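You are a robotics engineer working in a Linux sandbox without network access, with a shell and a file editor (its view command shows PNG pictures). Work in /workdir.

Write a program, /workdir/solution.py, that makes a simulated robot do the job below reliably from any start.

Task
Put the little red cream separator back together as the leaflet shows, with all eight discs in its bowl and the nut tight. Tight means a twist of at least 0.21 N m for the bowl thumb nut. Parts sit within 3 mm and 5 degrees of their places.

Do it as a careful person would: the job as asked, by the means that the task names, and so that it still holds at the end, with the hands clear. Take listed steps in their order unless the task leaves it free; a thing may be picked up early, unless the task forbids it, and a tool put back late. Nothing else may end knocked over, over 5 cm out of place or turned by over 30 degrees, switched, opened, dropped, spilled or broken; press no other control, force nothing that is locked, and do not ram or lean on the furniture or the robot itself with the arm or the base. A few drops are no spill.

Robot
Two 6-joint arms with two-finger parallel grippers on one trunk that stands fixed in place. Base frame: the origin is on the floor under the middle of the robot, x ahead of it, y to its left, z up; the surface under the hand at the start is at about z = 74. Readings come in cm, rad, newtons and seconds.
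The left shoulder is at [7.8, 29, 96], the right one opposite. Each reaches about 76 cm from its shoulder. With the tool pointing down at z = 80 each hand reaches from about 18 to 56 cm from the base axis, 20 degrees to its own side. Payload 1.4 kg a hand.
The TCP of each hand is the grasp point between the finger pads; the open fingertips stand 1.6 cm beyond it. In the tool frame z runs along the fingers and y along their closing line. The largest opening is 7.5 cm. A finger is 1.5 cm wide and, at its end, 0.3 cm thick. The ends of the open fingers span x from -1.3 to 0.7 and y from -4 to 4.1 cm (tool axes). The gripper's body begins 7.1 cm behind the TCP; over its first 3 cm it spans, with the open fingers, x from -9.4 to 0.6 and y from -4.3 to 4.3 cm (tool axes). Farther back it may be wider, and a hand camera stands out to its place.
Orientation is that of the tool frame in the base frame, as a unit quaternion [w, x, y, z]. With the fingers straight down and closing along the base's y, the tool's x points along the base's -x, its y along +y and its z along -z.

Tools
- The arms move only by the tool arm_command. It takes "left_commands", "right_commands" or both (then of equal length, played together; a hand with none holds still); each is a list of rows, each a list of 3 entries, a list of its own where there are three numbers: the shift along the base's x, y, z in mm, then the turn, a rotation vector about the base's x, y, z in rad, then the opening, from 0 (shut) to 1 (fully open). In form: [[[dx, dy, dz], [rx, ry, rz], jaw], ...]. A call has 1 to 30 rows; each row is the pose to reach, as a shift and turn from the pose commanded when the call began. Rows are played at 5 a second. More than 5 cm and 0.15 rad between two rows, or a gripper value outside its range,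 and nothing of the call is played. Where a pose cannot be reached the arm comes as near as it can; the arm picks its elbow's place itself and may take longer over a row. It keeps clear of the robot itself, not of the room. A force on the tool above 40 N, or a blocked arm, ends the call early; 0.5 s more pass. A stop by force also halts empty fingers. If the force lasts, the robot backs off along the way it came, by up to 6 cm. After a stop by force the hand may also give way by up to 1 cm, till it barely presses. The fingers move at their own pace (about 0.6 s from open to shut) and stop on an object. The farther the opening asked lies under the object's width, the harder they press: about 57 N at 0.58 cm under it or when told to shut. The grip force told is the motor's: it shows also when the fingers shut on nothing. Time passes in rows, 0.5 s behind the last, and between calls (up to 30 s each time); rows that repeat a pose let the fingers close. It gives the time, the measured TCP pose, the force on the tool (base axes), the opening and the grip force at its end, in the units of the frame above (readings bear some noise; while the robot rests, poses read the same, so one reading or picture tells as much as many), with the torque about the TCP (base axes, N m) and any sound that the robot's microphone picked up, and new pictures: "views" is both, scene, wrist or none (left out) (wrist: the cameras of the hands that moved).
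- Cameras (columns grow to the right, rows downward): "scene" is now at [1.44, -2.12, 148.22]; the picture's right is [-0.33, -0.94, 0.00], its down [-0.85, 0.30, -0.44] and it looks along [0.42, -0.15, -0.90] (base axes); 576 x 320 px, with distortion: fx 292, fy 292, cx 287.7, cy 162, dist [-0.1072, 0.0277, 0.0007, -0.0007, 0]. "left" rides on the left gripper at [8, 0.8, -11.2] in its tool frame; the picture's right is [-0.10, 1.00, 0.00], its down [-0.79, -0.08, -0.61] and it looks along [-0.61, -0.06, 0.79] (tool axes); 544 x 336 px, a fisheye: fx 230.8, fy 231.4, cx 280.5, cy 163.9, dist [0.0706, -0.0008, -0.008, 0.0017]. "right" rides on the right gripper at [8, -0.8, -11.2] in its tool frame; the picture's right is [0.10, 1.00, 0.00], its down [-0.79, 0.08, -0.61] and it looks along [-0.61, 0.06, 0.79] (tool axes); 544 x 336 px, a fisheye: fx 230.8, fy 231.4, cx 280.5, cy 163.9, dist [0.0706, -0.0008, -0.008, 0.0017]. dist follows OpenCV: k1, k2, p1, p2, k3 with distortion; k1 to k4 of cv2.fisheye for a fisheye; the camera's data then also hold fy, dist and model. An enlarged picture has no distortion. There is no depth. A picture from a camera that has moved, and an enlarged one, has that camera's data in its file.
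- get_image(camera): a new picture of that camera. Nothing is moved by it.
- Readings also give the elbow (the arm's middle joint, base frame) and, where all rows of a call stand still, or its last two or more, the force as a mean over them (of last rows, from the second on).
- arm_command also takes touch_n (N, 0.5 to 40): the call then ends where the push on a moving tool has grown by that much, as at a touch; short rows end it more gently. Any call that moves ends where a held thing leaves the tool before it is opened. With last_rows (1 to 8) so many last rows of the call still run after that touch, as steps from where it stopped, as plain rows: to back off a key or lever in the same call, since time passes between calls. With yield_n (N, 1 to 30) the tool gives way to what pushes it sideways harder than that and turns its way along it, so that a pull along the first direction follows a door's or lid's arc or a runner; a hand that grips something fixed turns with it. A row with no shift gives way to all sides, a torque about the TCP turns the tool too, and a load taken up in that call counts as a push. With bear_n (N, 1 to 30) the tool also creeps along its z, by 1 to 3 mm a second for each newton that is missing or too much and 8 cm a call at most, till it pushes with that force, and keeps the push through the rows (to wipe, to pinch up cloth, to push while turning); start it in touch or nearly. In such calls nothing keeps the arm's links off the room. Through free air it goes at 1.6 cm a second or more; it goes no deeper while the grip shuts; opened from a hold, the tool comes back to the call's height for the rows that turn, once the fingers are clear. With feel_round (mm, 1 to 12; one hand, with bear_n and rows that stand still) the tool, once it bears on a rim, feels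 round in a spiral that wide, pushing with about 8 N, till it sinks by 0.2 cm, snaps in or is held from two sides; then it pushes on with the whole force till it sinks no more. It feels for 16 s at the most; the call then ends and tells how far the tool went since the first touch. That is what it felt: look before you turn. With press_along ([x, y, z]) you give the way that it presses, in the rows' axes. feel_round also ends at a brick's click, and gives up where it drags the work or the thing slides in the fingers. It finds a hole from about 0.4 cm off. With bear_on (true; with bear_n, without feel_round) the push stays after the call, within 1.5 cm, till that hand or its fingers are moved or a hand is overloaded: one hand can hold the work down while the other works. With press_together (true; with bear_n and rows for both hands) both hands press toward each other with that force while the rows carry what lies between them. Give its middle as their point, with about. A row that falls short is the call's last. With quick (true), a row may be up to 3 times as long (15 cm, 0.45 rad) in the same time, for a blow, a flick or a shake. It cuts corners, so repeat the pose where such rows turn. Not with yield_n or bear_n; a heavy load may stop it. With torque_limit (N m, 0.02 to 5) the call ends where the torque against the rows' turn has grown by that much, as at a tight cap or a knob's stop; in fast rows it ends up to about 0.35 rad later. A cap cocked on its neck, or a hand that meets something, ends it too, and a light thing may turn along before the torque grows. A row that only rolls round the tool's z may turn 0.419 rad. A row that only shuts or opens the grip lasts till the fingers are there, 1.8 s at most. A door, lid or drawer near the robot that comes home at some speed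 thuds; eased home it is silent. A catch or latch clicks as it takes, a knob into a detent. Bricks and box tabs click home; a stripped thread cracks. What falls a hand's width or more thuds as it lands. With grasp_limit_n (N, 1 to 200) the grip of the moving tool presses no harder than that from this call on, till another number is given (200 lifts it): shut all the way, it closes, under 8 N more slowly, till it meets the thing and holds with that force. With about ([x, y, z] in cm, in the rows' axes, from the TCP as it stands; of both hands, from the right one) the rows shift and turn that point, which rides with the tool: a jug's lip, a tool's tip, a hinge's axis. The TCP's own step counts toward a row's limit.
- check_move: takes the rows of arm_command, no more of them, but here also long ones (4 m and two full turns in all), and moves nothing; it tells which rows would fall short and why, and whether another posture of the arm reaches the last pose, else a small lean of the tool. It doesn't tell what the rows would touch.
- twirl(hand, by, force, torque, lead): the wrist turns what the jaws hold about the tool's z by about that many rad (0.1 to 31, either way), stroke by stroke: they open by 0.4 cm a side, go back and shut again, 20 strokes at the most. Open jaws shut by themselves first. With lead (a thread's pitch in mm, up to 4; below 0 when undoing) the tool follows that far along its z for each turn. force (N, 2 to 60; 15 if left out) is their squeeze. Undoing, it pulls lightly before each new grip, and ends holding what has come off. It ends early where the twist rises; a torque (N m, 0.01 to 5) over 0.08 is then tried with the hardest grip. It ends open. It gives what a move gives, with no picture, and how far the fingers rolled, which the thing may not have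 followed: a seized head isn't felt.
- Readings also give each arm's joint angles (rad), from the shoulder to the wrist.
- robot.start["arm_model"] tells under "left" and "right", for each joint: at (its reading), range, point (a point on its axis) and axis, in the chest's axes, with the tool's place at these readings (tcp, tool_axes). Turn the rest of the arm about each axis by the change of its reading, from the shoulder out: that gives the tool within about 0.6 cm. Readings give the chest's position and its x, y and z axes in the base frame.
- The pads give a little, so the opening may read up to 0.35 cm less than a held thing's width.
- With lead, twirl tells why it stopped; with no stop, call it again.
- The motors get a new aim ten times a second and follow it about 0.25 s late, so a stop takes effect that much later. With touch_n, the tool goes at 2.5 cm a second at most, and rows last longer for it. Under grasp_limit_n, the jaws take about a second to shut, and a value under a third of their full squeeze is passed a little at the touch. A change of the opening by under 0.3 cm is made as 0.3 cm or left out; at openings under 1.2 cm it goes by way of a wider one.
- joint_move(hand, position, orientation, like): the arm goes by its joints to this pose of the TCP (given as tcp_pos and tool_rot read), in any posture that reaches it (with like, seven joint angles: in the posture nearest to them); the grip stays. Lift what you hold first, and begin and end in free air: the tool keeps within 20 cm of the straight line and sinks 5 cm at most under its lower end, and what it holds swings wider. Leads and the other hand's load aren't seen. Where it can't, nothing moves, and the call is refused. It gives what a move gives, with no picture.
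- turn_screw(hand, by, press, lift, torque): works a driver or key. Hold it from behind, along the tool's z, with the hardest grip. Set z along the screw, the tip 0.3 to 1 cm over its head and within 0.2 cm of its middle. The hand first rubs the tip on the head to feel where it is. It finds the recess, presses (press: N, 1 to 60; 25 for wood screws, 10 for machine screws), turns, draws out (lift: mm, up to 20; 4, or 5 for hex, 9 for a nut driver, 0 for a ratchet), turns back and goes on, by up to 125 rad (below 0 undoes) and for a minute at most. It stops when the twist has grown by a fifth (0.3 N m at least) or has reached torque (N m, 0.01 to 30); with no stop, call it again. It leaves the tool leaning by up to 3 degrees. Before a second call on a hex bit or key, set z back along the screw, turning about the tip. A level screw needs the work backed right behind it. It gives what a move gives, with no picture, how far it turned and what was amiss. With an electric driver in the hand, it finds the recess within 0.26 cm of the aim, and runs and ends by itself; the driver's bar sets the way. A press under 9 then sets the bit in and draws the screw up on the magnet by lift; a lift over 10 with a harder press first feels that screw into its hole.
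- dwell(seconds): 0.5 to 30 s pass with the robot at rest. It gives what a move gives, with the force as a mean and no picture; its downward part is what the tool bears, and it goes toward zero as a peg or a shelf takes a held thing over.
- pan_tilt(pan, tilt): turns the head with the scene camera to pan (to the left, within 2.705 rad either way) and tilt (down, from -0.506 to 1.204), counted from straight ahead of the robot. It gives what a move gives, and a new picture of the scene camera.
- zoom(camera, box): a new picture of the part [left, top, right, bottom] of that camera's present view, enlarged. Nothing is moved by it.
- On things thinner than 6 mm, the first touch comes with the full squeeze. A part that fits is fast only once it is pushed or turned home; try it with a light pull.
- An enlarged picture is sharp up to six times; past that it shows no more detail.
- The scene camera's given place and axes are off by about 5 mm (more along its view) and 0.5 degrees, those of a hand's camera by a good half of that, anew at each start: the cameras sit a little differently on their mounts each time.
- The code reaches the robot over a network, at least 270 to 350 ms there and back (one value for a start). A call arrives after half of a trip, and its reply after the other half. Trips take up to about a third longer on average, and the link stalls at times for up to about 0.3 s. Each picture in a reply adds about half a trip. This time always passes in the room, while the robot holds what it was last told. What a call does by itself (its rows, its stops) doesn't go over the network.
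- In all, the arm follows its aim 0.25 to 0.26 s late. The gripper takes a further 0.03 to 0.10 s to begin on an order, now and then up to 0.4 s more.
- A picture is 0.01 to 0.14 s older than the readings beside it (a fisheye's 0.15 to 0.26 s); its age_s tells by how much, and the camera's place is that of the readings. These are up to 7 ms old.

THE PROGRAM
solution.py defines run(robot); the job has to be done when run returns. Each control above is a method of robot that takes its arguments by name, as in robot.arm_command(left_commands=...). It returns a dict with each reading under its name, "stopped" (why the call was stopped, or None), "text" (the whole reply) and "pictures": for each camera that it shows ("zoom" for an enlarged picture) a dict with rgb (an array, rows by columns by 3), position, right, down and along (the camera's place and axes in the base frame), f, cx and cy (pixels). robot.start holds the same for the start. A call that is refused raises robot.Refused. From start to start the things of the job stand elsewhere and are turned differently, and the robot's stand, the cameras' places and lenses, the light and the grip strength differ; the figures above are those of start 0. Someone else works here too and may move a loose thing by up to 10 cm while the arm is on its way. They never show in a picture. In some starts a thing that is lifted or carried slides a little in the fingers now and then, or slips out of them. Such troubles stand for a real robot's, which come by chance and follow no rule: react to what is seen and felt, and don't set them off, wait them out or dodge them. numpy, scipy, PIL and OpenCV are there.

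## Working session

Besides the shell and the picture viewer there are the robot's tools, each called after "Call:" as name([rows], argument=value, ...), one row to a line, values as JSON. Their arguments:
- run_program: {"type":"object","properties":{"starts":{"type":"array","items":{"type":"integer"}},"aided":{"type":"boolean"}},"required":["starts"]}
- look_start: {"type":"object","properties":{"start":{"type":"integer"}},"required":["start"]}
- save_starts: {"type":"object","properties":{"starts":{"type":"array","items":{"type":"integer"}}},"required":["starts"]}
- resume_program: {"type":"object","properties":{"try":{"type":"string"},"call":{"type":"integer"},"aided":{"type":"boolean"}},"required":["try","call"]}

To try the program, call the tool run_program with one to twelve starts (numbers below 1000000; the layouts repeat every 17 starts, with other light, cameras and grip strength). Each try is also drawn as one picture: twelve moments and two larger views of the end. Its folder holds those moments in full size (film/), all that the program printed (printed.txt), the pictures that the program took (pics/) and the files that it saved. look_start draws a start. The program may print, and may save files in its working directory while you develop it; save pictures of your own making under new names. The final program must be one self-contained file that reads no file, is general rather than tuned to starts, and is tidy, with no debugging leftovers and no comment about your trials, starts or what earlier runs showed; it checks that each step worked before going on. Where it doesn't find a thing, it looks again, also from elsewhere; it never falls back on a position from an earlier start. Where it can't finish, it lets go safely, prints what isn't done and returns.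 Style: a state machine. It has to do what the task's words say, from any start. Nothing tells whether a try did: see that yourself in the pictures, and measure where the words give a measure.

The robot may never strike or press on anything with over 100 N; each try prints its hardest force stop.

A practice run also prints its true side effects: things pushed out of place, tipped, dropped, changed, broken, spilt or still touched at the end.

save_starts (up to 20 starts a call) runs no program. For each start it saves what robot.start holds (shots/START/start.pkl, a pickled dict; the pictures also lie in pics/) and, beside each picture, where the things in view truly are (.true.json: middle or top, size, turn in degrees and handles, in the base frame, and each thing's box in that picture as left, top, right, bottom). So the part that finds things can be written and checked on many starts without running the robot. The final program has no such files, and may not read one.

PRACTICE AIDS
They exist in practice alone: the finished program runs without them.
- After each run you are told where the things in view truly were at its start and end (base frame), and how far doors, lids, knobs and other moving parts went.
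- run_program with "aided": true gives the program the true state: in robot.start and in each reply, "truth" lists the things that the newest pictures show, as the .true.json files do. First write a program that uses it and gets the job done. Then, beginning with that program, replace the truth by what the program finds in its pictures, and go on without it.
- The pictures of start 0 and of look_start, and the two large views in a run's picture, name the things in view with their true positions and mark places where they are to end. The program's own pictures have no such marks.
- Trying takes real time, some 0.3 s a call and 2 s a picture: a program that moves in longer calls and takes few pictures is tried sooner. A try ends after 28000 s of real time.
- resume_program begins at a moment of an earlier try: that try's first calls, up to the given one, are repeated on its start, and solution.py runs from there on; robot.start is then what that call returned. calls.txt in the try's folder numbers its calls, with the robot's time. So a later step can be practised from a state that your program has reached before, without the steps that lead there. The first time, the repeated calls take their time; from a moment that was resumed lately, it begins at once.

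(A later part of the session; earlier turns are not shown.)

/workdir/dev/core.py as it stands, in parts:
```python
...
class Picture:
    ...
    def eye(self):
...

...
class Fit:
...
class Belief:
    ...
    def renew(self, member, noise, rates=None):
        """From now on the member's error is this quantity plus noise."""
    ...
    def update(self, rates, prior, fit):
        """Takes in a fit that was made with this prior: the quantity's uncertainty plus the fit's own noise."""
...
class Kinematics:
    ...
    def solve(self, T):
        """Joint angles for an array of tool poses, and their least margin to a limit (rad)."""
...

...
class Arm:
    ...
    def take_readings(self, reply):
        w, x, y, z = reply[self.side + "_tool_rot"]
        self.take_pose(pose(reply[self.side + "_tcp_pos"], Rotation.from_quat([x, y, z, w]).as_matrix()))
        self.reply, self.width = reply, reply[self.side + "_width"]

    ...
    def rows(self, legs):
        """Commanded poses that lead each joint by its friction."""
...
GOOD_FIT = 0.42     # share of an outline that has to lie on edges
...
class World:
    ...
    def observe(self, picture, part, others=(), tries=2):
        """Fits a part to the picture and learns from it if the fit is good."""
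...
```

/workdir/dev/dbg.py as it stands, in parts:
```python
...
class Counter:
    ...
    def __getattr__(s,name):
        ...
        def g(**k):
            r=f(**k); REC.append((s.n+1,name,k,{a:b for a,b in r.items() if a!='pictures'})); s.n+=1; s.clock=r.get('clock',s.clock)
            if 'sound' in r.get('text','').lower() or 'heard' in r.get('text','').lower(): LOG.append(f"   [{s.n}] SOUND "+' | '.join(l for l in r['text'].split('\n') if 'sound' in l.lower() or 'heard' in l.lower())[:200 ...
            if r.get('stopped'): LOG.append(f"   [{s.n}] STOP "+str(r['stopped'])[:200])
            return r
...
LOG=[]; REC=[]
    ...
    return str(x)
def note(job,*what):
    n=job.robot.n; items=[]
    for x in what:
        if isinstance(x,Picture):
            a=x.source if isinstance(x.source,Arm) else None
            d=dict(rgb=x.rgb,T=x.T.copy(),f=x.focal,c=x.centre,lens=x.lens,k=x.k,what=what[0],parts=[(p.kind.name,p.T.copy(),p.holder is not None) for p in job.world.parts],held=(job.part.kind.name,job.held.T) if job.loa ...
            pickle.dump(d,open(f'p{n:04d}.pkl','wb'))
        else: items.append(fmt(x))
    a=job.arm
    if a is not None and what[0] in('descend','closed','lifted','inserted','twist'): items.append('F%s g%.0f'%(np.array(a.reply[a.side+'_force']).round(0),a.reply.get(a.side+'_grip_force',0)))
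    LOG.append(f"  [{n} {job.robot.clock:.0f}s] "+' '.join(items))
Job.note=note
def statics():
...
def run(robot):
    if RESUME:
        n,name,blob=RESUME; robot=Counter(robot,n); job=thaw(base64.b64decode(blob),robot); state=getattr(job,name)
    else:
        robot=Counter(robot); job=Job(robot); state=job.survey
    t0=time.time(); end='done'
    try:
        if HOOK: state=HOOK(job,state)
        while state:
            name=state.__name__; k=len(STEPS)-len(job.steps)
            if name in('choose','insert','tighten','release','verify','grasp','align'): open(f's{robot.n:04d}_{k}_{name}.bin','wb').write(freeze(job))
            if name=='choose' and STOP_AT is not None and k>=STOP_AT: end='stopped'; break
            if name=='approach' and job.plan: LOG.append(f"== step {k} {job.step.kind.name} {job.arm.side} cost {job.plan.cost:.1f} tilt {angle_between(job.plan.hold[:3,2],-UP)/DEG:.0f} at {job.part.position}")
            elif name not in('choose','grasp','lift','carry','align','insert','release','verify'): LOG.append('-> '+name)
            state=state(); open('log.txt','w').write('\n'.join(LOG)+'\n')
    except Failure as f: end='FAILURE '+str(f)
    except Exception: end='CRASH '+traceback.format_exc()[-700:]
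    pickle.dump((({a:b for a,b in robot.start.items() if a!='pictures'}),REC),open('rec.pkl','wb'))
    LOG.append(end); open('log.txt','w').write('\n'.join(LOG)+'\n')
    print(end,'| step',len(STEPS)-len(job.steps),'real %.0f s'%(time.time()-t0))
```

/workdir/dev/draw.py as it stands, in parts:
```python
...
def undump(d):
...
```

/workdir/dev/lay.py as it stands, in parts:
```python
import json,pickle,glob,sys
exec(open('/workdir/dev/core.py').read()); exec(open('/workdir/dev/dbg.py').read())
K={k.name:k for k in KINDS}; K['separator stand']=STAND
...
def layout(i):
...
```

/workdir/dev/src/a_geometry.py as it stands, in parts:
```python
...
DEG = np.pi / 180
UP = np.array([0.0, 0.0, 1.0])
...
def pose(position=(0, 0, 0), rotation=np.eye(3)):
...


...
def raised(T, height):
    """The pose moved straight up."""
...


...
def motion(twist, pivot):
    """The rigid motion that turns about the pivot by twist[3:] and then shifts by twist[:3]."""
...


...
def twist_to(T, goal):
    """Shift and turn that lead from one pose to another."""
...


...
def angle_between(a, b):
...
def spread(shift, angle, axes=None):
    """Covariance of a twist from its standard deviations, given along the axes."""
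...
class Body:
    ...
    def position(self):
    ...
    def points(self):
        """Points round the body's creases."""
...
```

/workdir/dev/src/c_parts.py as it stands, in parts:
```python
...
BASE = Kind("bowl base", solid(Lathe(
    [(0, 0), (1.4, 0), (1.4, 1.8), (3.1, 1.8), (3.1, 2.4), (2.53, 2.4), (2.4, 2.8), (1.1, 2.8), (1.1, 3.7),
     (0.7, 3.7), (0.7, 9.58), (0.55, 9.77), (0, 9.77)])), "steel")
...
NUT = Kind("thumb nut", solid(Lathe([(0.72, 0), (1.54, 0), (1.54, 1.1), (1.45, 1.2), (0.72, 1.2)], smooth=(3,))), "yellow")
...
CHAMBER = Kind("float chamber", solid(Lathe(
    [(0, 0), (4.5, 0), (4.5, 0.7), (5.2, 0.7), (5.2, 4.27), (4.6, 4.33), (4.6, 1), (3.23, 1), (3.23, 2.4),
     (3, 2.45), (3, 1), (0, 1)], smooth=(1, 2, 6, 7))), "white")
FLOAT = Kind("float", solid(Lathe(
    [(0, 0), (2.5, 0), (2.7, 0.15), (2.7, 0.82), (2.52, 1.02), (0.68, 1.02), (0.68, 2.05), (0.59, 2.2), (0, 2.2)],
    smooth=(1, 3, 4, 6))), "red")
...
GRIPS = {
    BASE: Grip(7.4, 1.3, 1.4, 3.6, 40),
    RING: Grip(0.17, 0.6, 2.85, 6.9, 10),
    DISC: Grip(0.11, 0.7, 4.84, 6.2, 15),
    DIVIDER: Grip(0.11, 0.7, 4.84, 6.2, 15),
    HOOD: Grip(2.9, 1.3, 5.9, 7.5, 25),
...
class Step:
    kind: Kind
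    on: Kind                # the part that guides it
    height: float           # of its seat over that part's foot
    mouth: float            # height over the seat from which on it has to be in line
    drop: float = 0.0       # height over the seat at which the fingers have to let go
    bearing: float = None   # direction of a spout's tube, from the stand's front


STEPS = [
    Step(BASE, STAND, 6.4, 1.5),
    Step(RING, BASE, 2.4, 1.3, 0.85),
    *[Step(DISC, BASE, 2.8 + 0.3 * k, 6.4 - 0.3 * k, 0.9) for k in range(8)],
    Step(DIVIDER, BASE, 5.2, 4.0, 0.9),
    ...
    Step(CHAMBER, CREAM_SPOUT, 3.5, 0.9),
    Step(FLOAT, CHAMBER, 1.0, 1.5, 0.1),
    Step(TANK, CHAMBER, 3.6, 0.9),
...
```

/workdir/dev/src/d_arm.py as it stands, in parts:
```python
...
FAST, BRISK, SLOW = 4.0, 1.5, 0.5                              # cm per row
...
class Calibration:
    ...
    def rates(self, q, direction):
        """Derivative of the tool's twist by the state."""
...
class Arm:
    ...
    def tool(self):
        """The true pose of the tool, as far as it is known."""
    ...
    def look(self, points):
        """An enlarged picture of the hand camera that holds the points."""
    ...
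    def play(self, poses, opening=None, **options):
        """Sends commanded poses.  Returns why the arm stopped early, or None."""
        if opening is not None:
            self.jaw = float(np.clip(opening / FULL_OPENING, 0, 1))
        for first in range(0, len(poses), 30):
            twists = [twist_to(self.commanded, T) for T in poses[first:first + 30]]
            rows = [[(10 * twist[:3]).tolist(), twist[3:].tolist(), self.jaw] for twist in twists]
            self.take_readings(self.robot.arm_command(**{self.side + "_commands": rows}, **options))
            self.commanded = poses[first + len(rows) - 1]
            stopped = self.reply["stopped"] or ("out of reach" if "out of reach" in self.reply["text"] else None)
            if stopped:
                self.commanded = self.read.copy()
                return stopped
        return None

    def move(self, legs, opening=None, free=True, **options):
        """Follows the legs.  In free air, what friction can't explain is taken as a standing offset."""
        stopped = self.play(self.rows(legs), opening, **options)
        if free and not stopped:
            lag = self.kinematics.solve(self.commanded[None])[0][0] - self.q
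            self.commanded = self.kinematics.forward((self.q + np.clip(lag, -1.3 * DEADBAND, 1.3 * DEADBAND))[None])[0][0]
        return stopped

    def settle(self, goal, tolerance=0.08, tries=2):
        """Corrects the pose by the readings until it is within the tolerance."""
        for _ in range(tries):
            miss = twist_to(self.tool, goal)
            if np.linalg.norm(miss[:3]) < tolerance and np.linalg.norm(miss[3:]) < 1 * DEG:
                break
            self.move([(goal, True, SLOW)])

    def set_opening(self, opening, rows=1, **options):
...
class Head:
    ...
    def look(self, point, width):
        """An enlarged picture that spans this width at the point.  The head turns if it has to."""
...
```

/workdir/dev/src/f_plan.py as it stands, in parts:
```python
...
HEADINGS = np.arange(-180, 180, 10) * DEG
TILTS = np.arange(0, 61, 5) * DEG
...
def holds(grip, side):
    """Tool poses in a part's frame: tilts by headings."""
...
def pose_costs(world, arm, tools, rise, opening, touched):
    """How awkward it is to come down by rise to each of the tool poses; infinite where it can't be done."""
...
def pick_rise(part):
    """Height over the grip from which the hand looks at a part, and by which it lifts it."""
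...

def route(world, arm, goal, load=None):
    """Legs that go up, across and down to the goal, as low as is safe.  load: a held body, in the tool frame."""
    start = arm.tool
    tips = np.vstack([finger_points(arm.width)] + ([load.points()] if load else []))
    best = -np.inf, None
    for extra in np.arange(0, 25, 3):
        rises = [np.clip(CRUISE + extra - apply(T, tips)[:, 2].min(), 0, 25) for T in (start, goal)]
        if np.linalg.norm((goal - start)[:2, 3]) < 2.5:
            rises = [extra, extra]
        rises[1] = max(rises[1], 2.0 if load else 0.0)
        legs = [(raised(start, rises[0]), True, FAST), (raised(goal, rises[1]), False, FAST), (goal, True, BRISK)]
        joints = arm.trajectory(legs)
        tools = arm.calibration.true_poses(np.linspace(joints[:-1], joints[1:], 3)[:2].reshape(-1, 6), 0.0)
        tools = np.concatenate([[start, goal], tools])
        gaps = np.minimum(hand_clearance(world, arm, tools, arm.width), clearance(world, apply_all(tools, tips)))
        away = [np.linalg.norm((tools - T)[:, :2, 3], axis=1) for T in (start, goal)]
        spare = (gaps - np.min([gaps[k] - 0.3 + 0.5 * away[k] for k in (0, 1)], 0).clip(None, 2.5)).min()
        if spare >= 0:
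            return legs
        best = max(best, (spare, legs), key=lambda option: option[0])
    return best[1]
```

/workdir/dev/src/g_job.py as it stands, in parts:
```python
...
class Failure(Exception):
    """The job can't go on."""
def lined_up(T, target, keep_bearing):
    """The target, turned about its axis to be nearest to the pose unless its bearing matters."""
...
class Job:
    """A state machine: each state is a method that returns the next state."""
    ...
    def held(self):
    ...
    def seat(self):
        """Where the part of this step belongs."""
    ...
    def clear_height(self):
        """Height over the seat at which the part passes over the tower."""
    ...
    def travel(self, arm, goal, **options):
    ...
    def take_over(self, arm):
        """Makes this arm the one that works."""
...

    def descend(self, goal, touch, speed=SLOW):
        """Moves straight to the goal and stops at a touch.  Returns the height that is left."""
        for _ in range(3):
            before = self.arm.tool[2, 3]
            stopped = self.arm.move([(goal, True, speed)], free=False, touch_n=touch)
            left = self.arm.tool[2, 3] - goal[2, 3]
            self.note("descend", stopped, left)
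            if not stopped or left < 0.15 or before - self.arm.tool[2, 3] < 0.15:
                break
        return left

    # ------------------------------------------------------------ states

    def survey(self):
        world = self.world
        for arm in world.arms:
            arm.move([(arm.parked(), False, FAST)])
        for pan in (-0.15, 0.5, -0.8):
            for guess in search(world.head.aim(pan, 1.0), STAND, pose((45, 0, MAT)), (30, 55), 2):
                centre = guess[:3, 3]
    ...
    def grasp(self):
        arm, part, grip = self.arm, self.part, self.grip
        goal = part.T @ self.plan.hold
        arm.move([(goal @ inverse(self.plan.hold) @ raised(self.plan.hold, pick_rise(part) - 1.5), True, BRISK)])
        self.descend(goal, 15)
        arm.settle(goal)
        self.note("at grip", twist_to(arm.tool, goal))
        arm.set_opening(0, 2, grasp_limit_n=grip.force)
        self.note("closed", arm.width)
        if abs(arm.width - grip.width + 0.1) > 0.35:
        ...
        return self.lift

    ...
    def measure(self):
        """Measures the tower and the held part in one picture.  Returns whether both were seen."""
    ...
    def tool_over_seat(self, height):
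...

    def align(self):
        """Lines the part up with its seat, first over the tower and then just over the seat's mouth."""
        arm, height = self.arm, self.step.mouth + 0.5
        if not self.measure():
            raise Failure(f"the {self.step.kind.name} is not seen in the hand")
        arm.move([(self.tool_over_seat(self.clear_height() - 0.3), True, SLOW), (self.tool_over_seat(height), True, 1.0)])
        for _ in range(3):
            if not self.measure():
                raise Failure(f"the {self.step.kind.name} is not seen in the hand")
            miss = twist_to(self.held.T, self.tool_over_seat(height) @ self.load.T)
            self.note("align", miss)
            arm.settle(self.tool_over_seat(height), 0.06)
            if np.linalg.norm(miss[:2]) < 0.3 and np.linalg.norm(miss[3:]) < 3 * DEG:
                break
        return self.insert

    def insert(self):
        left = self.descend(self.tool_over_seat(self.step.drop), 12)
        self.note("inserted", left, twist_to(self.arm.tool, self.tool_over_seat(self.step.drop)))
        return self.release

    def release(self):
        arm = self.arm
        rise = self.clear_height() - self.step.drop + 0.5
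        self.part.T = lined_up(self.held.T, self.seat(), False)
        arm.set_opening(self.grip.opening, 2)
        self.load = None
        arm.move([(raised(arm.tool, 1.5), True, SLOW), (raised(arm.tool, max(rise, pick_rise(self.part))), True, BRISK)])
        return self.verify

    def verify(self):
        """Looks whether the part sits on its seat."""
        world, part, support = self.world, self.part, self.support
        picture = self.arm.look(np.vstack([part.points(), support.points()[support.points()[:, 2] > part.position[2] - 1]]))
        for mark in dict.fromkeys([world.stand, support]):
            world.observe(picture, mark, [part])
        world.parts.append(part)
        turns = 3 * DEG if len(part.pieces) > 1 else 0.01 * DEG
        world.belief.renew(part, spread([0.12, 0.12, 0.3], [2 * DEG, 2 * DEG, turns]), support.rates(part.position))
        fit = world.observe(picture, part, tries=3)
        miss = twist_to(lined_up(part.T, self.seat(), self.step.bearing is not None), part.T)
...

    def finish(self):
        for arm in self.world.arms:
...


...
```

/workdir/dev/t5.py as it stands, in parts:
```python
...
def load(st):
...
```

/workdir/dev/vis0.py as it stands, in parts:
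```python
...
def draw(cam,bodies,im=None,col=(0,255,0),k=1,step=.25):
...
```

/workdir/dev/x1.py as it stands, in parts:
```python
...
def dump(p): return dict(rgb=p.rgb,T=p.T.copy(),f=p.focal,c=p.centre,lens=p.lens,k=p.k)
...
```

```bash
cd /workdir; python3 - <<'E'
import json
d=json.load(open('shots/0/pics/000_scene.true.json'))
d=d if isinstance(d,list) else d.get('things',d)
for x in (d if isinstance(d,list) else d.items()): print(str(x)[:260])
E
ls shots/0/pics; cat dev/draw.py | head -40; cat /tmp/opt.py
```

```text
{'name': 'separator stand', 'centre': [41.0, -10.0, 79.4], 'size': [13.6, 13.6, 9.0], 'yaw': -90.0, 'tilt': 0, 'foot_top_z': [74.9, 83.9], 'box': [243, 138, 286, 172]}
{'name': 'bowl base', 'centre': [49.5, 3.0, 80.0], 'size': [6.2, 6.2, 9.8], 'yaw': -90.0, 'tilt': 0, 'foot_top_z': [75.1, 84.8], 'box': [203, 119, 225, 146]}
{'name': 'bowl ring', 'centre': [50.0, 11.5, 76.1], 'size': [5.9, 5.9, 0.4], 'yaw': -90.0, 'tilt': 0, 'foot_top_z': [75.9, 76.3], 'box': [175, 136, 197, 155]}
{'name': 'cone disc', 'centre': [27.0, 3.5, 76.7], 'size': [4.9, 4.9, 1.2], 'yaw': -90.0, 'tilt': 0, 'foot_top_z': [76.1, 77.3], 'box': [223, 201, 243, 220]}
{'name': 'cone disc', 'centre': [27.0, 11.5, 76.7], 'size': [4.9, 4.9, 1.2], 'yaw': -90.0, 'tilt': 0, 'foot_top_z': [76.1, 77.3], 'box': [193, 211, 213, 230]}
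{'name': 'cone disc', 'centre': [27.0, 19.5, 76.7], 'size': [4.9, 4.9, 1.2], 'yaw': -90.0, 'tilt': 0, 'foot_top_z': [76.1, 77.3], 'box': [162, 220, 181, 241]}
{'name': 'cone disc', 'centre': [27.0, 27.5, 76.7], 'size': [4.9, 4.9, 1.2], 'yaw': -90.0, 'tilt': 0, 'foot_top_z': [76.1, 77.3], 'box': [130, 230, 151, 250]}
{'name': 'cone disc', 'centre': [34.5, 3.5, 76.7], 'size': [4.9, 4.9, 1.2], 'yaw': -90.0, 'tilt': 0, 'foot_top_z': [76.1, 77.3], 'box': [217, 176, 235, 193]}
{'name': 'cone disc', 'centre': [34.5, 11.5, 76.7], 'size': [4.9, 4.9, 1.2], 'yaw': -90.0, 'tilt': 0, 'foot_top_z': [76.1, 77.3], 'box': [187, 185, 206, 203]}
{'name': 'cone disc', 'centre': [34.5, 19.5, 76.7], 'size': [4.9, 4.9, 1.2], 'yaw': -90.0, 'tilt': 0, 'foot_top_z': [76.1, 77.3], 'box': [157, 194, 177, 212]}
{'name': 'cone disc', 'centre': [34.5, 27.5, 76.7], 'size': [4.9, 4.9, 1.2], 'yaw': -90.0, 'tilt': 0, 'foot_top_z': [76.1, 77.3], 'box': [127, 204, 147, 222]}
{'name': 'dividing disc', 'centre': [42.2, 11.5, 77.2], 'size': [4.9, 4.9, 2.2], 'yaw': -90.0, 'tilt': 0, 'foot_top_z': [76.1, 78.3], 'box': [182, 160, 200, 176]}
{'name': 'bowl hood', 'centre': [48.5, 29.8, 77.9], 'size': [5.9, 5.9, 6.0], 'yaw': -52.0, 'tilt': 0, 'foot_top_z': [74.9, 80.9], 'box': [123, 160, 135, 179]}
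{'name': 'skim milk spout', 'centre': [28.5, -28.0, 77.5], 'size': [16.5, 10.4, 5.2], 'yaw': -90.0, 'tilt': 0, 'foot_top_z': [74.9, 80.1], 'box': [315, 147, 373, 190]}
{'name': 'cream spout', 'centre': [40.5, -28.0, 77.0], 'size': [16.5, 10.4, 4.2], 'yaw': -90.0, 'tilt': 0, 'foot_top_z': [74.9, 79.1], 'box': [300, 114, 355, 152]}
{'name': 'float chamber', 'centre': [25.1, -46.7, 77.0], 'size': [10.4, 10.4, 4.3], 'yaw': -132.0, 'tilt': 0, 'foot_top_z': [74.9, 79.2], 'box': [391, 136, 412, 175]}
000_left.json
000_left.png
000_left.true.json
000_right.json
000_right.png
000_right.true.json
000_scene.json
000_scene.png
000_scene.true.json
from core import *
def overlay(pic,bodies,screens=(),k=2,crop=None,gamma=.8):
    im=cv2.resize((255*(pic.rgb/255.)**gamma).astype(np.uint8),None,fx=k,fy=k,interpolation=cv2.INTER_CUBIC)
    P,T=visible_outline(pic,list(bodies),list(screens))
    if len(P):
        u,n=pic.trace(P,T); off,s=pic.edges(u,n,2)
        for (x,y),o,w in zip((u+.5)*k-.5,off,s):
            im[int(round(y)):int(round(y))+1+(k>2),int(round(x)):int(round(x))+1+(k>2)]=(0,255,0) if w*np.exp(-.5*(o/.9)**2)>.4 else (255,0,255)
    if crop is not None:
        c=(pic.project(crop[0])*k).astype(int); h=crop[1]//2; im=np.pad(im,((h,h),(h,h),(0,0)))[c[1]:c[1]+2*h,c[0]:c[0]+2*h]
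    return im
def save(ims,cols=3,name='/workdir/dev/out/a.png'):
    h=max(i.shape[0] for i in ims); w=max(i.shape[1] for i in ims)
    ims=[np.pad(i,((0,h-i.shape[0]),(0,w-i.shape[1]),(0,0))) for i in ims]; ims+=[ims[0]*0]*(-len(ims)%cols)
    cv2.imwrite(name,np.vstack([np.hstack(ims[i:i+cols]) for i in range(0,len(ims),cols)])[:,:,::-1])
def undump(d):
    p=Picture(dict(rgb=d['rgb'],position=d['T'][:3,3],right=d['T'][:3,0],down=d['T'][:3,1],along=d['T'][:3,2],f=d['f'][0],fy=d['f'][1],cx=d['c'][0],cy=d['c'][1],model=d['lens'],dist=d['k'])); p.source=None; return p
STOP_AT=13
```

```bash
cd /workdir; ls runs/007_start6/pics | head -20; ls runs/005_start14/pics | tail -20; cat runs/005_start14/pics/051_zoom.json
```

```text
000_left.json
000_left.png
000_right.json
000_right.png
000_scene.json
000_scene.png
002_scene.json
002_scene.png
003_zoom.json
003_zoom.png
004_zoom.json
004_zoom.png
005_zoom.json
005_zoom.png
006_zoom.json
006_zoom.png
065_right.json
065_right.png
066_right.json
066_right.png
068_right.json
068_right.png
069_right.json
069_right.png
071_right.json
071_right.png
072_right.json
072_right.png
073_right.json
073_right.png
075_right.json
075_right.png
076_right.json
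076_right.png
077_right.json
077_right.png
{"position": [41.4, -35.95, 87.25], "right": [0.0812, 0.9942, -0.0705], "down": [0.0487, 0.0667, 0.9966], "along": [0.9955, -0.0844, -0.0429], "f": 462.9, "cx": 263.3, "cy": 418.9, "age_s": 0.159}
```

View /workdir/runs/005_start14/pics/051_zoom.png

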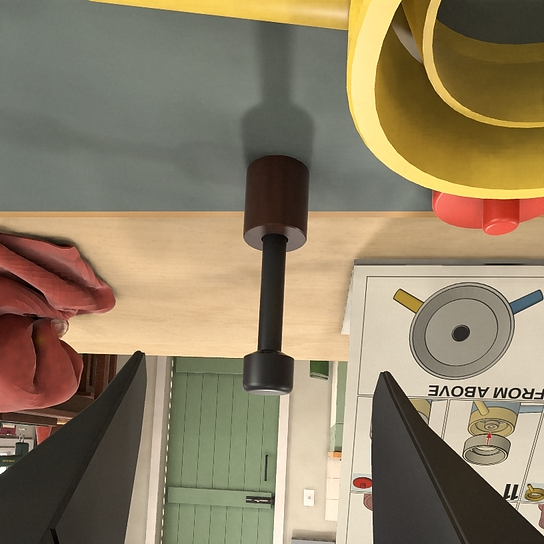

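View /workdir/runs/007_start6/pics/006_zoom.png

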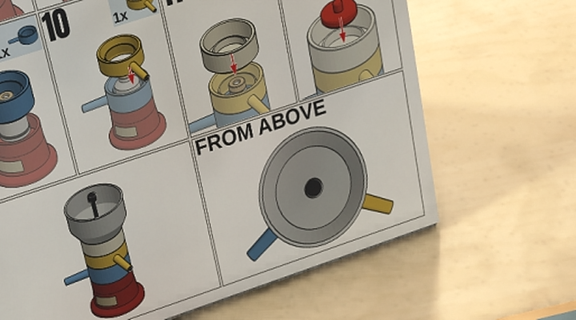

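```bash
cd /workdir; python3 - <<'E'
import cv2,numpy as np
im=cv2.imread('runs/007_start6/pics/006_zoom.png')
src=np.float32([(191.5,138),(403,70.5),(425,214.5),(219.5,289)])
W,H=900,600
M=cv2.getPerspectiveTransform(src,np.float32([(0,0),(W,0),(W,H),(0,H)]))
r=cv2.warpPerspective(im,M,(W,H),flags=cv2.INTER_CUBIC).astype(float)
b,g,rr=r.transpose(2,0,1)
grey=(np.abs(b-rr)<25)&(g<np.median(g)-22); grey[:110,:620]=0; grey[:15]=0;grey[-15:]=0;grey[:,:15]=0;grey[:,-15:]=0
n,l,s,c=cv2.connectedComponentsWithStats(grey.astype(np.uint8)); k=s[1:,4].argmax()+1
cn=max(cv2.findContours((l==k).astype(np.uint8),cv2.RETR_EXTERNAL,cv2.CHAIN_APPROX_NONE)[0],key=len)
e=cv2.fitEllipse(cn); print(e, s[k])
blue=b>1.3*rr; yel=(g>1.6*b)
ax=s[k,2]/s[k,3]
dark=(r.max(2)<70); dark[:200]=0; dark[:,:300]=0; dark[:,600:]=0; dark[400:]=0
cy,cx=np.argwhere(dark).mean(0); print('knob',cx,cy,'aspect',ax)
for m in blue,yel:
    P=np.argwhere(m); y,x=P.mean(0); print(x,y,np.degrees(np.arctan2((x-cx)/ax,y-cy)))
cv2.imwrite('dev/out/a.png',r.astype(np.uint8)[::2,::2])
E
```

```text
((429.8385925292969, 349.7751770019531), (456.3321228027344, 545.2319946289062), 60.14729309082031) [   128    110    566    466 173103]
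knob 455.443043043043 327.53733733733736 aspect 1.2145922746781115
197.43317610062894 486.2776729559748 -53.23009113011507
624.6511924056495 412.7434591340588 58.54930649907239
```

View /workdir/dev/out/a.png

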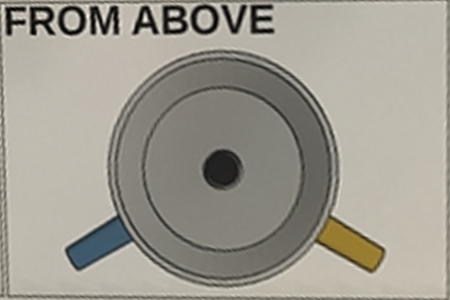

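```bash
cd /workdir
python3 - <<'E'
import re
p='/workdir/dev/src/d_arm.py'; s=open(p).read()
old=s[s.index("            self.commanded = poses[first + len(rows) - 1]\n"):s.index("    def move(self, legs")]
new='''            stopped = self.reply["stopped"] or ("out of reach" if "out of reach" in self.reply["text"] else None)
            if stopped:
                self.commanded = self.nearest_on([self.commanded] + poses[first:first + 30])
                return stopped
            self.commanded = poses[first + len(rows) - 1]
        return None

    def nearest_on(self, poses):
        """The pose along a line of poses that is nearest to the reading."""
        line = [motion(twist_to(a, b) * share, a[:3, 3]) @ a for a, b in zip(poses, poses[1:])
                for share in np.linspace(0, 1, 6)]
        return min(line, key=lambda T: np.linalg.norm(twist_to(T, self.read) * [1, 1, 1, 10, 10, 10]))

'''
s=s.replace(old,new)
s=s.replace('''    def settle(self, goal, tolerance=0.08, tries=2):
        """Corrects the pose by the readings until it is within the tolerance."""
        for _ in range(tries):
            miss = twist_to(self.tool, goal)
            if np.linalg.norm(miss[:3]) < tolerance and np.linalg.norm(miss[3:]) < 1 * DEG:
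                break
            self.move([(goal, True, SLOW)])
''','''    def settle(self, goal, tolerance, tries=3):
        """Corrects the pose by the readings until it is within the tolerance (level, upright)."""
        for _ in range(tries):
            miss = twist_to(self.tool, goal)
            if np.all(np.abs([np.linalg.norm(miss[:2]), miss[2]]) < tolerance) and np.linalg.norm(miss[3:]) < 1 * DEG:
                break
            self.move([(goal, True, SLOW)])
''')
open(p,'w').write(s)

p='/workdir/dev/src/f_plan.py'; s=open(p).read()
s=s.replace('''def route(world''','''def best_stroke(world, nut, touched):
    """The arm and the tool poses in the nut's frame for the longest clockwise stroke round it."""
    grip, best = GRIPS[NUT], (0, None, None)
    tools = holds(grip, 1).reshape(len(TILTS), len(HEADINGS), 4, 4)
    for arm in world.arms:
        costs = pose_costs(world, arm, nut @ tools.reshape(-1, 4, 4), 2.0, grip.opening, touched)
        for tilt, first in zip(*np.nonzero(costs < 5)):
            turns = np.arange(first, first - 19, -1)
            turns = turns[:np.r_[costs[tilt, turns] < 5, False].argmin()]
            score = len(turns) * (1 - 0.08 * costs[tilt, turns].mean()) * np.cos(TILTS[tilt]) + arm.calibrated
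            best = max(best, (score, arm, tools[tilt, turns]), key=lambda option: option[0])
    return best[1:]


def route(world''')
open(p,'w').write(s)

p='/workdir/dev/src/g_job.py'; s=open(p).read()
a=s.index("    def descend(self"); b=s.index("    # ------------------------------------------------------------ states")
s=s[:a]+'''    def descend(self, goal, touch, speed=SLOW):
        """Moves straight to the goal and stops at a touch.  Returns the height that is left."""
        for _ in range(3):
            before = self.arm.tool[2, 3]
            stopped = self.arm.move([(goal, True, speed)], free=False, touch_n=touch)
            left = self.arm.tool[2, 3] - goal[2, 3]
            self.note("descend", bool(stopped), twist_to(goal, self.arm.tool))
            if not stopped or left < 0.45 or before - self.arm.tool[2, 3] < 1.0:
                break
        return left

    def setback(self, what):
        """Counts an attempt at this step that has failed."""
        self.note("setback", what)
        self.attempts += 1
        if self.attempts > 9:
            raise Failure(f"the {self.step.kind.name} {what}")

'''+s[b:]
s=s.replace("        arm.settle(goal)\n","        arm.settle(goal, (0.1, 0.2), 2)\n")
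a=s.index("    def align(self):"); b=s.index("    def finish(self):")
s=s[:a]+'''    def align(self):
        """Lines the part up with its seat and brings it to just over the seat's mouth."""
        if not self.measure():
            raise Failure(f"the {self.step.kind.name} is not seen in the hand")
        self.arm.move([(self.tool_over_seat(self.clear_height() - 0.3), True, SLOW),
                       (self.tool_over_seat(self.step.mouth + 0.5), True, 1.0)])
        return self.aim

    def aim(self):
        height = self.step.mouth + 0.5
        for _ in range(3):
            if not self.measure():
                raise Failure(f"the {self.step.kind.name} is not seen in the hand")
            miss = twist_to(self.held.T, self.tool_over_seat(height) @ self.load.T)
            self.arm.settle(self.tool_over_seat(height), (0.07, 0.3))
            self.note("aim", miss, twist_to(self.held.T, self.tool_over_seat(height) @ self.load.T))
            if np.linalg.norm(miss[:2]) < 0.4 and np.linalg.norm(miss[3:]) < 3 * DEG:
                break
        return self.insert

    def insert(self):
        """Lowers the part.  Where it lands on a rim, it is lifted and aimed anew."""
        step = self.step
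        lowest = step.drop - 0.4 * step.landed
        height = lowest + self.descend(self.tool_over_seat(lowest), 10)
        self.note("inserted", height)
        if height > max(step.drop + 0.4, step.mouth - 1.0):
            self.setback("does not go onto its seat")
            self.arm.move([(self.tool_over_seat(max(step.mouth, height) + 0.7), True, SLOW)])
            return self.aim
        return self.release

    def release(self):
        arm, step = self.arm, self.step
        rise = self.clear_height() - step.drop + 0.5
        self.part.T = lined_up(self.held.T, self.seat() @ pose(UP * step.drop * step.landed), False)
        arm.set_opening(self.grip.opening, 2)
        self.load = None
        arm.move([(raised(arm.tool, 1.5), True, SLOW), (raised(arm.tool, max(rise, pick_rise(self.part))), True, BRISK)])
        return self.verify

    def measure_seated(self):
        """Measures the part that was let go.  Returns how far it is off its seat, or None if it isn't seen."""
        world, part, support = self.world, self.part, self.support
        picture = self.arm.look(np.vstack([part.points(), support.points()[support.points()[:, 2] > part.position[2] - 1]]))
        if part in world.parts:
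            world.parts.remove(part)
        for mark in dict.fromkeys([world.stand, support]):
            world.observe(picture, mark, [part])
        world.parts.append(part)
        turns = 3 * DEG if len(part.pieces) > 1 else 0.01 * DEG
        world.belief.renew(part, spread([0.12, 0.12, 0.3], [2 * DEG, 2 * DEG, turns]), support.rates(part.position))
        fit = world.observe(picture, part, tries=3)
        miss = twist_to(lined_up(part.T, self.seat(), self.step.bearing is not None), part.T)
        self.note("verify", picture, fit, miss)
        return miss if fit.support > GOOD_FIT else None

    def verify(self):
        """Looks whether the part sits on its seat."""
        miss = self.measure_seated()
        if miss is None or np.abs(miss[:3]).max() > 1.3:
            self.note("NOT SEATED")
            if self.part.kind is BASE:
                raise Failure(f"the {self.part.kind.name} is not on its seat")
        return self.tighten if self.part.kind is NUT else self.next_step

    def tighten(self):
        """Turns the nut stroke by stroke until the twist rises."""
        nut = self.part
        arm, stroke = best_stroke(self.world, nut.T, self.tower + [nut])
        self.take_over(arm)
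        self.note("stroke", arm.side, len(stroke), angle_between(stroke[0][:3, 2], -UP) / DEG)
        self.travel(arm, raised(nut.T @ stroke[0], 2.5), opening=self.grip.opening)
        for count in range(16):
            self.measure_seated()
            nut.T = lined_up(pose(nut.position, self.nut_axes), self.seat() @ pose(UP * (nut.position - self.seat()[:3, 3])[2]), False) if count else nut.T
            self.nut_axes = nut.T[:3, :3]
            arm.move([(nut.T @ stroke[0], True, SLOW)])
            arm.settle(nut.T @ stroke[0], (0.1, 0.15))
            arm.set_opening(0, 2, grasp_limit_n=15)
            self.note("closed", arm.width)
            stopped = arm.move([(nut.T @ tool, True, 3.0) for tool in stroke], free=False, torque_limit=0.2)
            turned = int(np.argmin([np.linalg.norm(twist_to(arm.tool, nut.T @ tool)[3:]) for tool in stroke]))
            self.note("twist", stopped, turned, arm.reply[arm.side + "_wrist_torque"], twist_to(nut.T @ stroke[turned], arm.tool))
            arm.set_opening(self.grip.opening, 2)
            arm.move([(raised(nut.T @ stroke[turned], 2.0), True, BRISK)] + [(raised(nut.T @ tool, 2.0), True, FAST) for tool in stroke[turned::-1]])
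            if stopped and turned < 6:
                break
        self.measure_seated()
        return self.next_step

    def next_step(self):
        self.part.seated, self.attempts = True, 0
        self.steps.pop(0)
        return self.choose

'''+s[b:]
open(p,'w').write(s)

p='/workdir/dev/src/c_parts.py'; s=open(p).read()
s=s.replace('''    bearing: float = None   # direction of a spout's tube, from the stand's front
''','''    bearing: float = None   # direction of a spout's tube, from the stand's front

    @property
    def landed(self):
        """Whether the part is lowered until it is felt to rest."""
        return self.drop == 0 or self.kind is NUT
''')
s=s.replace("Step(FLOAT, CHAMBER, 1.0, 1.5, 0.1)","Step(FLOAT, CHAMBER, 1.0, 1.5)")
open(p,'w').write(s)

p='/workdir/dev/dbg.py'; s=open(p).read()
s=s.replace("s.clock=r.get('clock',s.clock)\n","s.clock=r.get('clock',s.clock); s.truth=r.get('truth')\n")
s=s.replace("""if r.get('stopped'): LOG.append""","""if r.get('stopped') and 'by as much as was asked' not in r['stopped']: LOG.append""")
s=s.replace("""            pickle.dump(d,open(f'p{n:04d}.pkl','wb'))
""","""            d['rgb']=cv2.imencode('.png',x.rgb)[1].tobytes(); d['truth']=job.robot.__dict__.get('truth')
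            pickle.dump(d,open(f'p{n:04d}.pkl','wb')); tail=truth_text(job,d['truth'],what[0])
""").replace("n=job.robot.n; items=[]","n=job.robot.n; items=[]; tail=''").replace("""+' '.join(items))
Job.note""","""+' '.join(items)+tail)
Job.note""")
s=s.replace("def note(job,*what):",'''TRUE_NAME={'thumb nut':'nut','float':'float','tank':'tank','plug':'plug'}
def truth_text(job,truth,what):
    if not truth or job.part is None: return ''
    if isinstance(truth,dict): truth=sum([v if isinstance(v,list) else [v] for v in truth.values()],[])
    body=job.held if job.load else job.part; name=job.part.kind.name
    c=[t for t in truth if isinstance(t,dict) and TRUE_NAME.get(name,name) in t.get('name','') and 'centre' in t and (name!='float' or 'chamber' not in t['name'])]
    if not c: return ''
    t=min(c,key=lambda t:np.linalg.norm(np.array(t['centre'])-body.middle))
    return ' T%s t%s y%s'%((np.array(t['centre'])-body.middle).round(2),t.get('tilt'),t.get('yaw'))+(' z%s'%t.get('foot_top_z') if what=='verify' else '')
def note(job,*what):''')
s=s.replace("if name in('choose','insert','tighten','release','verify','grasp','align')","if name in('choose','insert','tighten','release','verify','grasp','align','aim')")
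s=s.replace("'align','insert','release','verify'): LOG","'align','aim','insert','release','verify','next_step'): LOG")
open(p,'w').write(s)
p='/workdir/dev/draw.py'; s=open(p).read()
s=s.replace("def undump(d):\n","def undump(d):\n    if isinstance(d['rgb'],bytes): d['rgb']=cv2.imdecode(np.frombuffer(d['rgb'],np.uint8),1)\n")
open(p,'w').write(s)
E
dev/build.sh dev/dbg.py; cat dev/lay.py | head -60; cat dev/t12.py
```

```text
import json,pickle,glob,sys
exec(open('/workdir/dev/core.py').read()); exec(open('/workdir/dev/dbg.py').read())
K={k.name:k for k in KINDS}; K['separator stand']=STAND
def snapshot(f):
    class R: start=None; n=0; clock=0
    return thaw(open(f,'rb').read(),R())
REL={BASE:[(8.5,13)],RING:[(9,21.5)],DIVIDER:[(1.2,21.5)],DISC:[(x,y) for x in(-14,-6.5) for y in(13.5,21.5,29.5,37.5)],SKIM_SPOUT:[(-12.5,-15)],CREAM_SPOUT:[(-.5,-15)],FLOAT:[(10,-13)],PLUG:[(9.5,-22)],NUT:[(1.2,36.5)],HOOD:[(7.5,39)],CHAMBER:[(-15,-37)],TANK:[(4,-37)]}
def layout(i):
    d={}
    for c in ['scene','left','right']:
        for t in json.load(open(f'/workdir/shots/{i}/pics/000_{c}.true.json'))['things']: d[t['name']]=t
    class R: start=pickle.load(open(f'/workdir/shots/{i}/start.pkl','rb')); n=0; clock=0
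    job=Job(R); w=job.world; st=d['separator stand']; S=pose((*st['centre'][:2],MAT))@spin((st['yaw']+90)*DEG)
    w.parts=[Part(STAND,S@spin(np.pi))]; w.stand.seated=True
    for k,ps in REL.items():
        for p in ps:
            T=S@pose((*p,k.rest))@spin(-90*DEG)
            if k in(HOOD,CHAMBER,TANK,BASE) and k.name in d: T[:2,3]=d[k.name]['centre'][:2]
            w.parts.append(Part(k,T))
            if k.holder: w.put_in_holder(w.parts[-1])
    for a in w.arms: a.calibrated=True; a.take_pose(a.parked())
    job.take_over=lambda a:setattr(job,'arm',a)
    return job
from lay import *
import time
def one(i):
    job=layout(i); w=job.world; out=[]; t=time.time()
    while job.steps:
        try:
            job.choose(); p=job.plan; part=job.part; h=(part.T@p.hold)[:3,1]; h2=(p.target@p.hold)[:3,1]
            out.append('%s:%s%.0f/%.0f'%(part.kind.name.split()[-1][:3] if part.kind.name[-5:]!='spout' else part.kind.name[:3],p.arm.side[0],angle_between(p.hold[:3,2],-UP)/DEG,p.cost)+('@%.0f'%(np.arctan2(-h[0],h[1])/DEG) if part.kind is RING else ''))
        except Failure: part=job.part; out.append(part.kind.name+':NONE')
        w.take_out(part); part.T=job.seat(); part.seated=True; w.parts.append(part); job.steps.pop(0)
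    return '%d %s %.0fs'%(i,' '.join(out),time.time()-t)
if __name__=='__main__':
    import multiprocessing as mp
    for r in mp.Pool(2).map(one,[int(a) for a in sys.argv[1:]] or range(17)): print(r)
```

```bash
cd /workdir/dev; cat > mock.py <<'E'
# offline dry run: ideal arms, vision stubbed; catches crashes, row limits and tells the robot time
import os,sys
exec(open('/workdir/dev/lay.py').read())
class Refused(Exception): pass
class Mock:
    Refused=Refused
    def __init__(s,job):
        s.job=job; s.start=job.robot.start; s.clock=0; s.cmd={a.side:a.read.copy() for a in job.world.arms}; s.w={'left':7.5,'right':7.5}; s.pics=0; s.turn=0
    def reply(s,stopped=None):
        r=dict(clock=s.clock,stopped=stopped,text='',pictures={})
        for k,T in s.cmd.items():
            x,y,z,w=Rotation.from_matrix(T[:3,:3]).as_quat(); r.update({k+'_tcp_pos':T[:3,3].tolist(),k+'_tool_rot':[w,x,y,z],k+'_width':s.w[k],k+'_force':[0,0,0],k+'_wrist_torque':[0,0,0]})
        return r
    def arm_command(s,left_commands=None,right_commands=None,**o):
        stopped=None
        for k,rows in(('left',left_commands),('right',right_commands)):
            if not rows: continue
            assert len(rows)<=30
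            P=[s.cmd[k]]+[motion(np.r_[np.array(a)/10,b],s.cmd[k][:3,3])@s.cmd[k] for a,b,_ in rows]
            for a,b in zip(P,P[1:]):
                t=twist_to(a,b); assert np.linalg.norm(t[:3])<5 and np.linalg.norm(t[3:])<.15,t
            arm=[a for a in s.job.world.arms if a.side==k][0]; m=arm.kinematics.solve(np.array(P))[1].min()
            if m<-.01: LOG.append('   MARGIN %.2f'%m)
            if 'torque_limit' in o:
                s.turn+=sum(np.linalg.norm(twist_to(a,b)[3:]) for a,b in zip(P,P[1:]))
                if s.turn>12: stopped='torque'; P=P[:2]
            s.cmd[k]=P[-1]; j=rows[-1][2]*7.5; s.w[k]=j if j>0 else s.job.grip.width-.1; s.clock+=.2*len(rows)+.9
        return s.reply(stopped)
    def pic(s,camera):
        s.pics+=1; s.clock+=.5; a=[a for a in s.job.world.arms if a.side==camera][0]; T=s.cmd[camera]@a.told_mount
        return dict(rgb=np.zeros((544,544,3),np.uint8),position=T[:3,3],right=T[:3,0],down=T[:3,1],along=T[:3,2],f=400,cx=272,cy=272)
    def zoom(s,camera,box): return {**s.reply(),'pictures':{'zoom':s.pic(camera)}}
    def get_image(s,camera): return {**s.reply(),'pictures':{camera:s.pic(camera)}}
    def dwell(s,seconds): s.clock+=seconds; return s.reply()
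def match(picture,bodies,screens,pivot,covariance,tries=3): return Fit(np.zeros(6),np.eye(6)*100,.7,300)
def dry(i):
    LOG.clear(); job=layout(i); del job.take_over; w=job.world
    for a in w.arms: a.commanded=a.read.copy()
    for p in w.parts: w.belief.renew(p,spread(.1,.01))
    r=Counter(Mock(job)); job.robot=r
    for a in w.arms: a.robot=r
    state=job.choose; t=time.process_time(); end='ok'
    try:
        while state:
            if state.__name__=='approach': LOG.append(f"== {job.step.kind.name} {job.arm.side} cost {job.plan.cost:.1f} tilt {angle_between(job.plan.hold[:3,2],-UP)/DEG:.0f}")
            state=state()
    except Exception: end=traceback.format_exc()[-900:]
    open(f'log{i}.txt','w').write('\n'.join(LOG))
    return f'{i} {end} clock {r.clock:.0f} calls {r.n} pics {r._r.pics} cpu {time.process_time()-t:.0f} '+' '.join(l.strip() for l in LOG if 'MARGIN' in l or ('stroke' in l))
if __name__=='__main__':
    os.makedirs('/tmp/mock',exist_ok=True); os.chdir('/tmp/mock')
    import multiprocessing as mp
    for r in mp.Pool(2).map(dry,[int(a) for a in sys.argv[1:]] or range(17)): print(r)
E
OMP_NUM_THREADS=1 python3 mock.py 0 1 4 9
```

```text
0 ok clock 758 calls 369 pics 81 cpu 26 [220 451s] stroke right 19 5.00
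1 ok clock 791 calls 372 pics 83 cpu 30 MARGIN -0.02 MARGIN -0.02 [225 457s] stroke right 13 35.00 MARGIN -0.01
4 ok clock 782 calls 372 pics 81 cpu 32 MARGIN -0.02 MARGIN -0.03 MARGIN -0.01 MARGIN -0.02 [235 474s] stroke right 19 10.00 MARGIN -0.02
9 ok clock 750 calls 371 pics 81 cpu 30 [229 445s] stroke right 19 5.00
```

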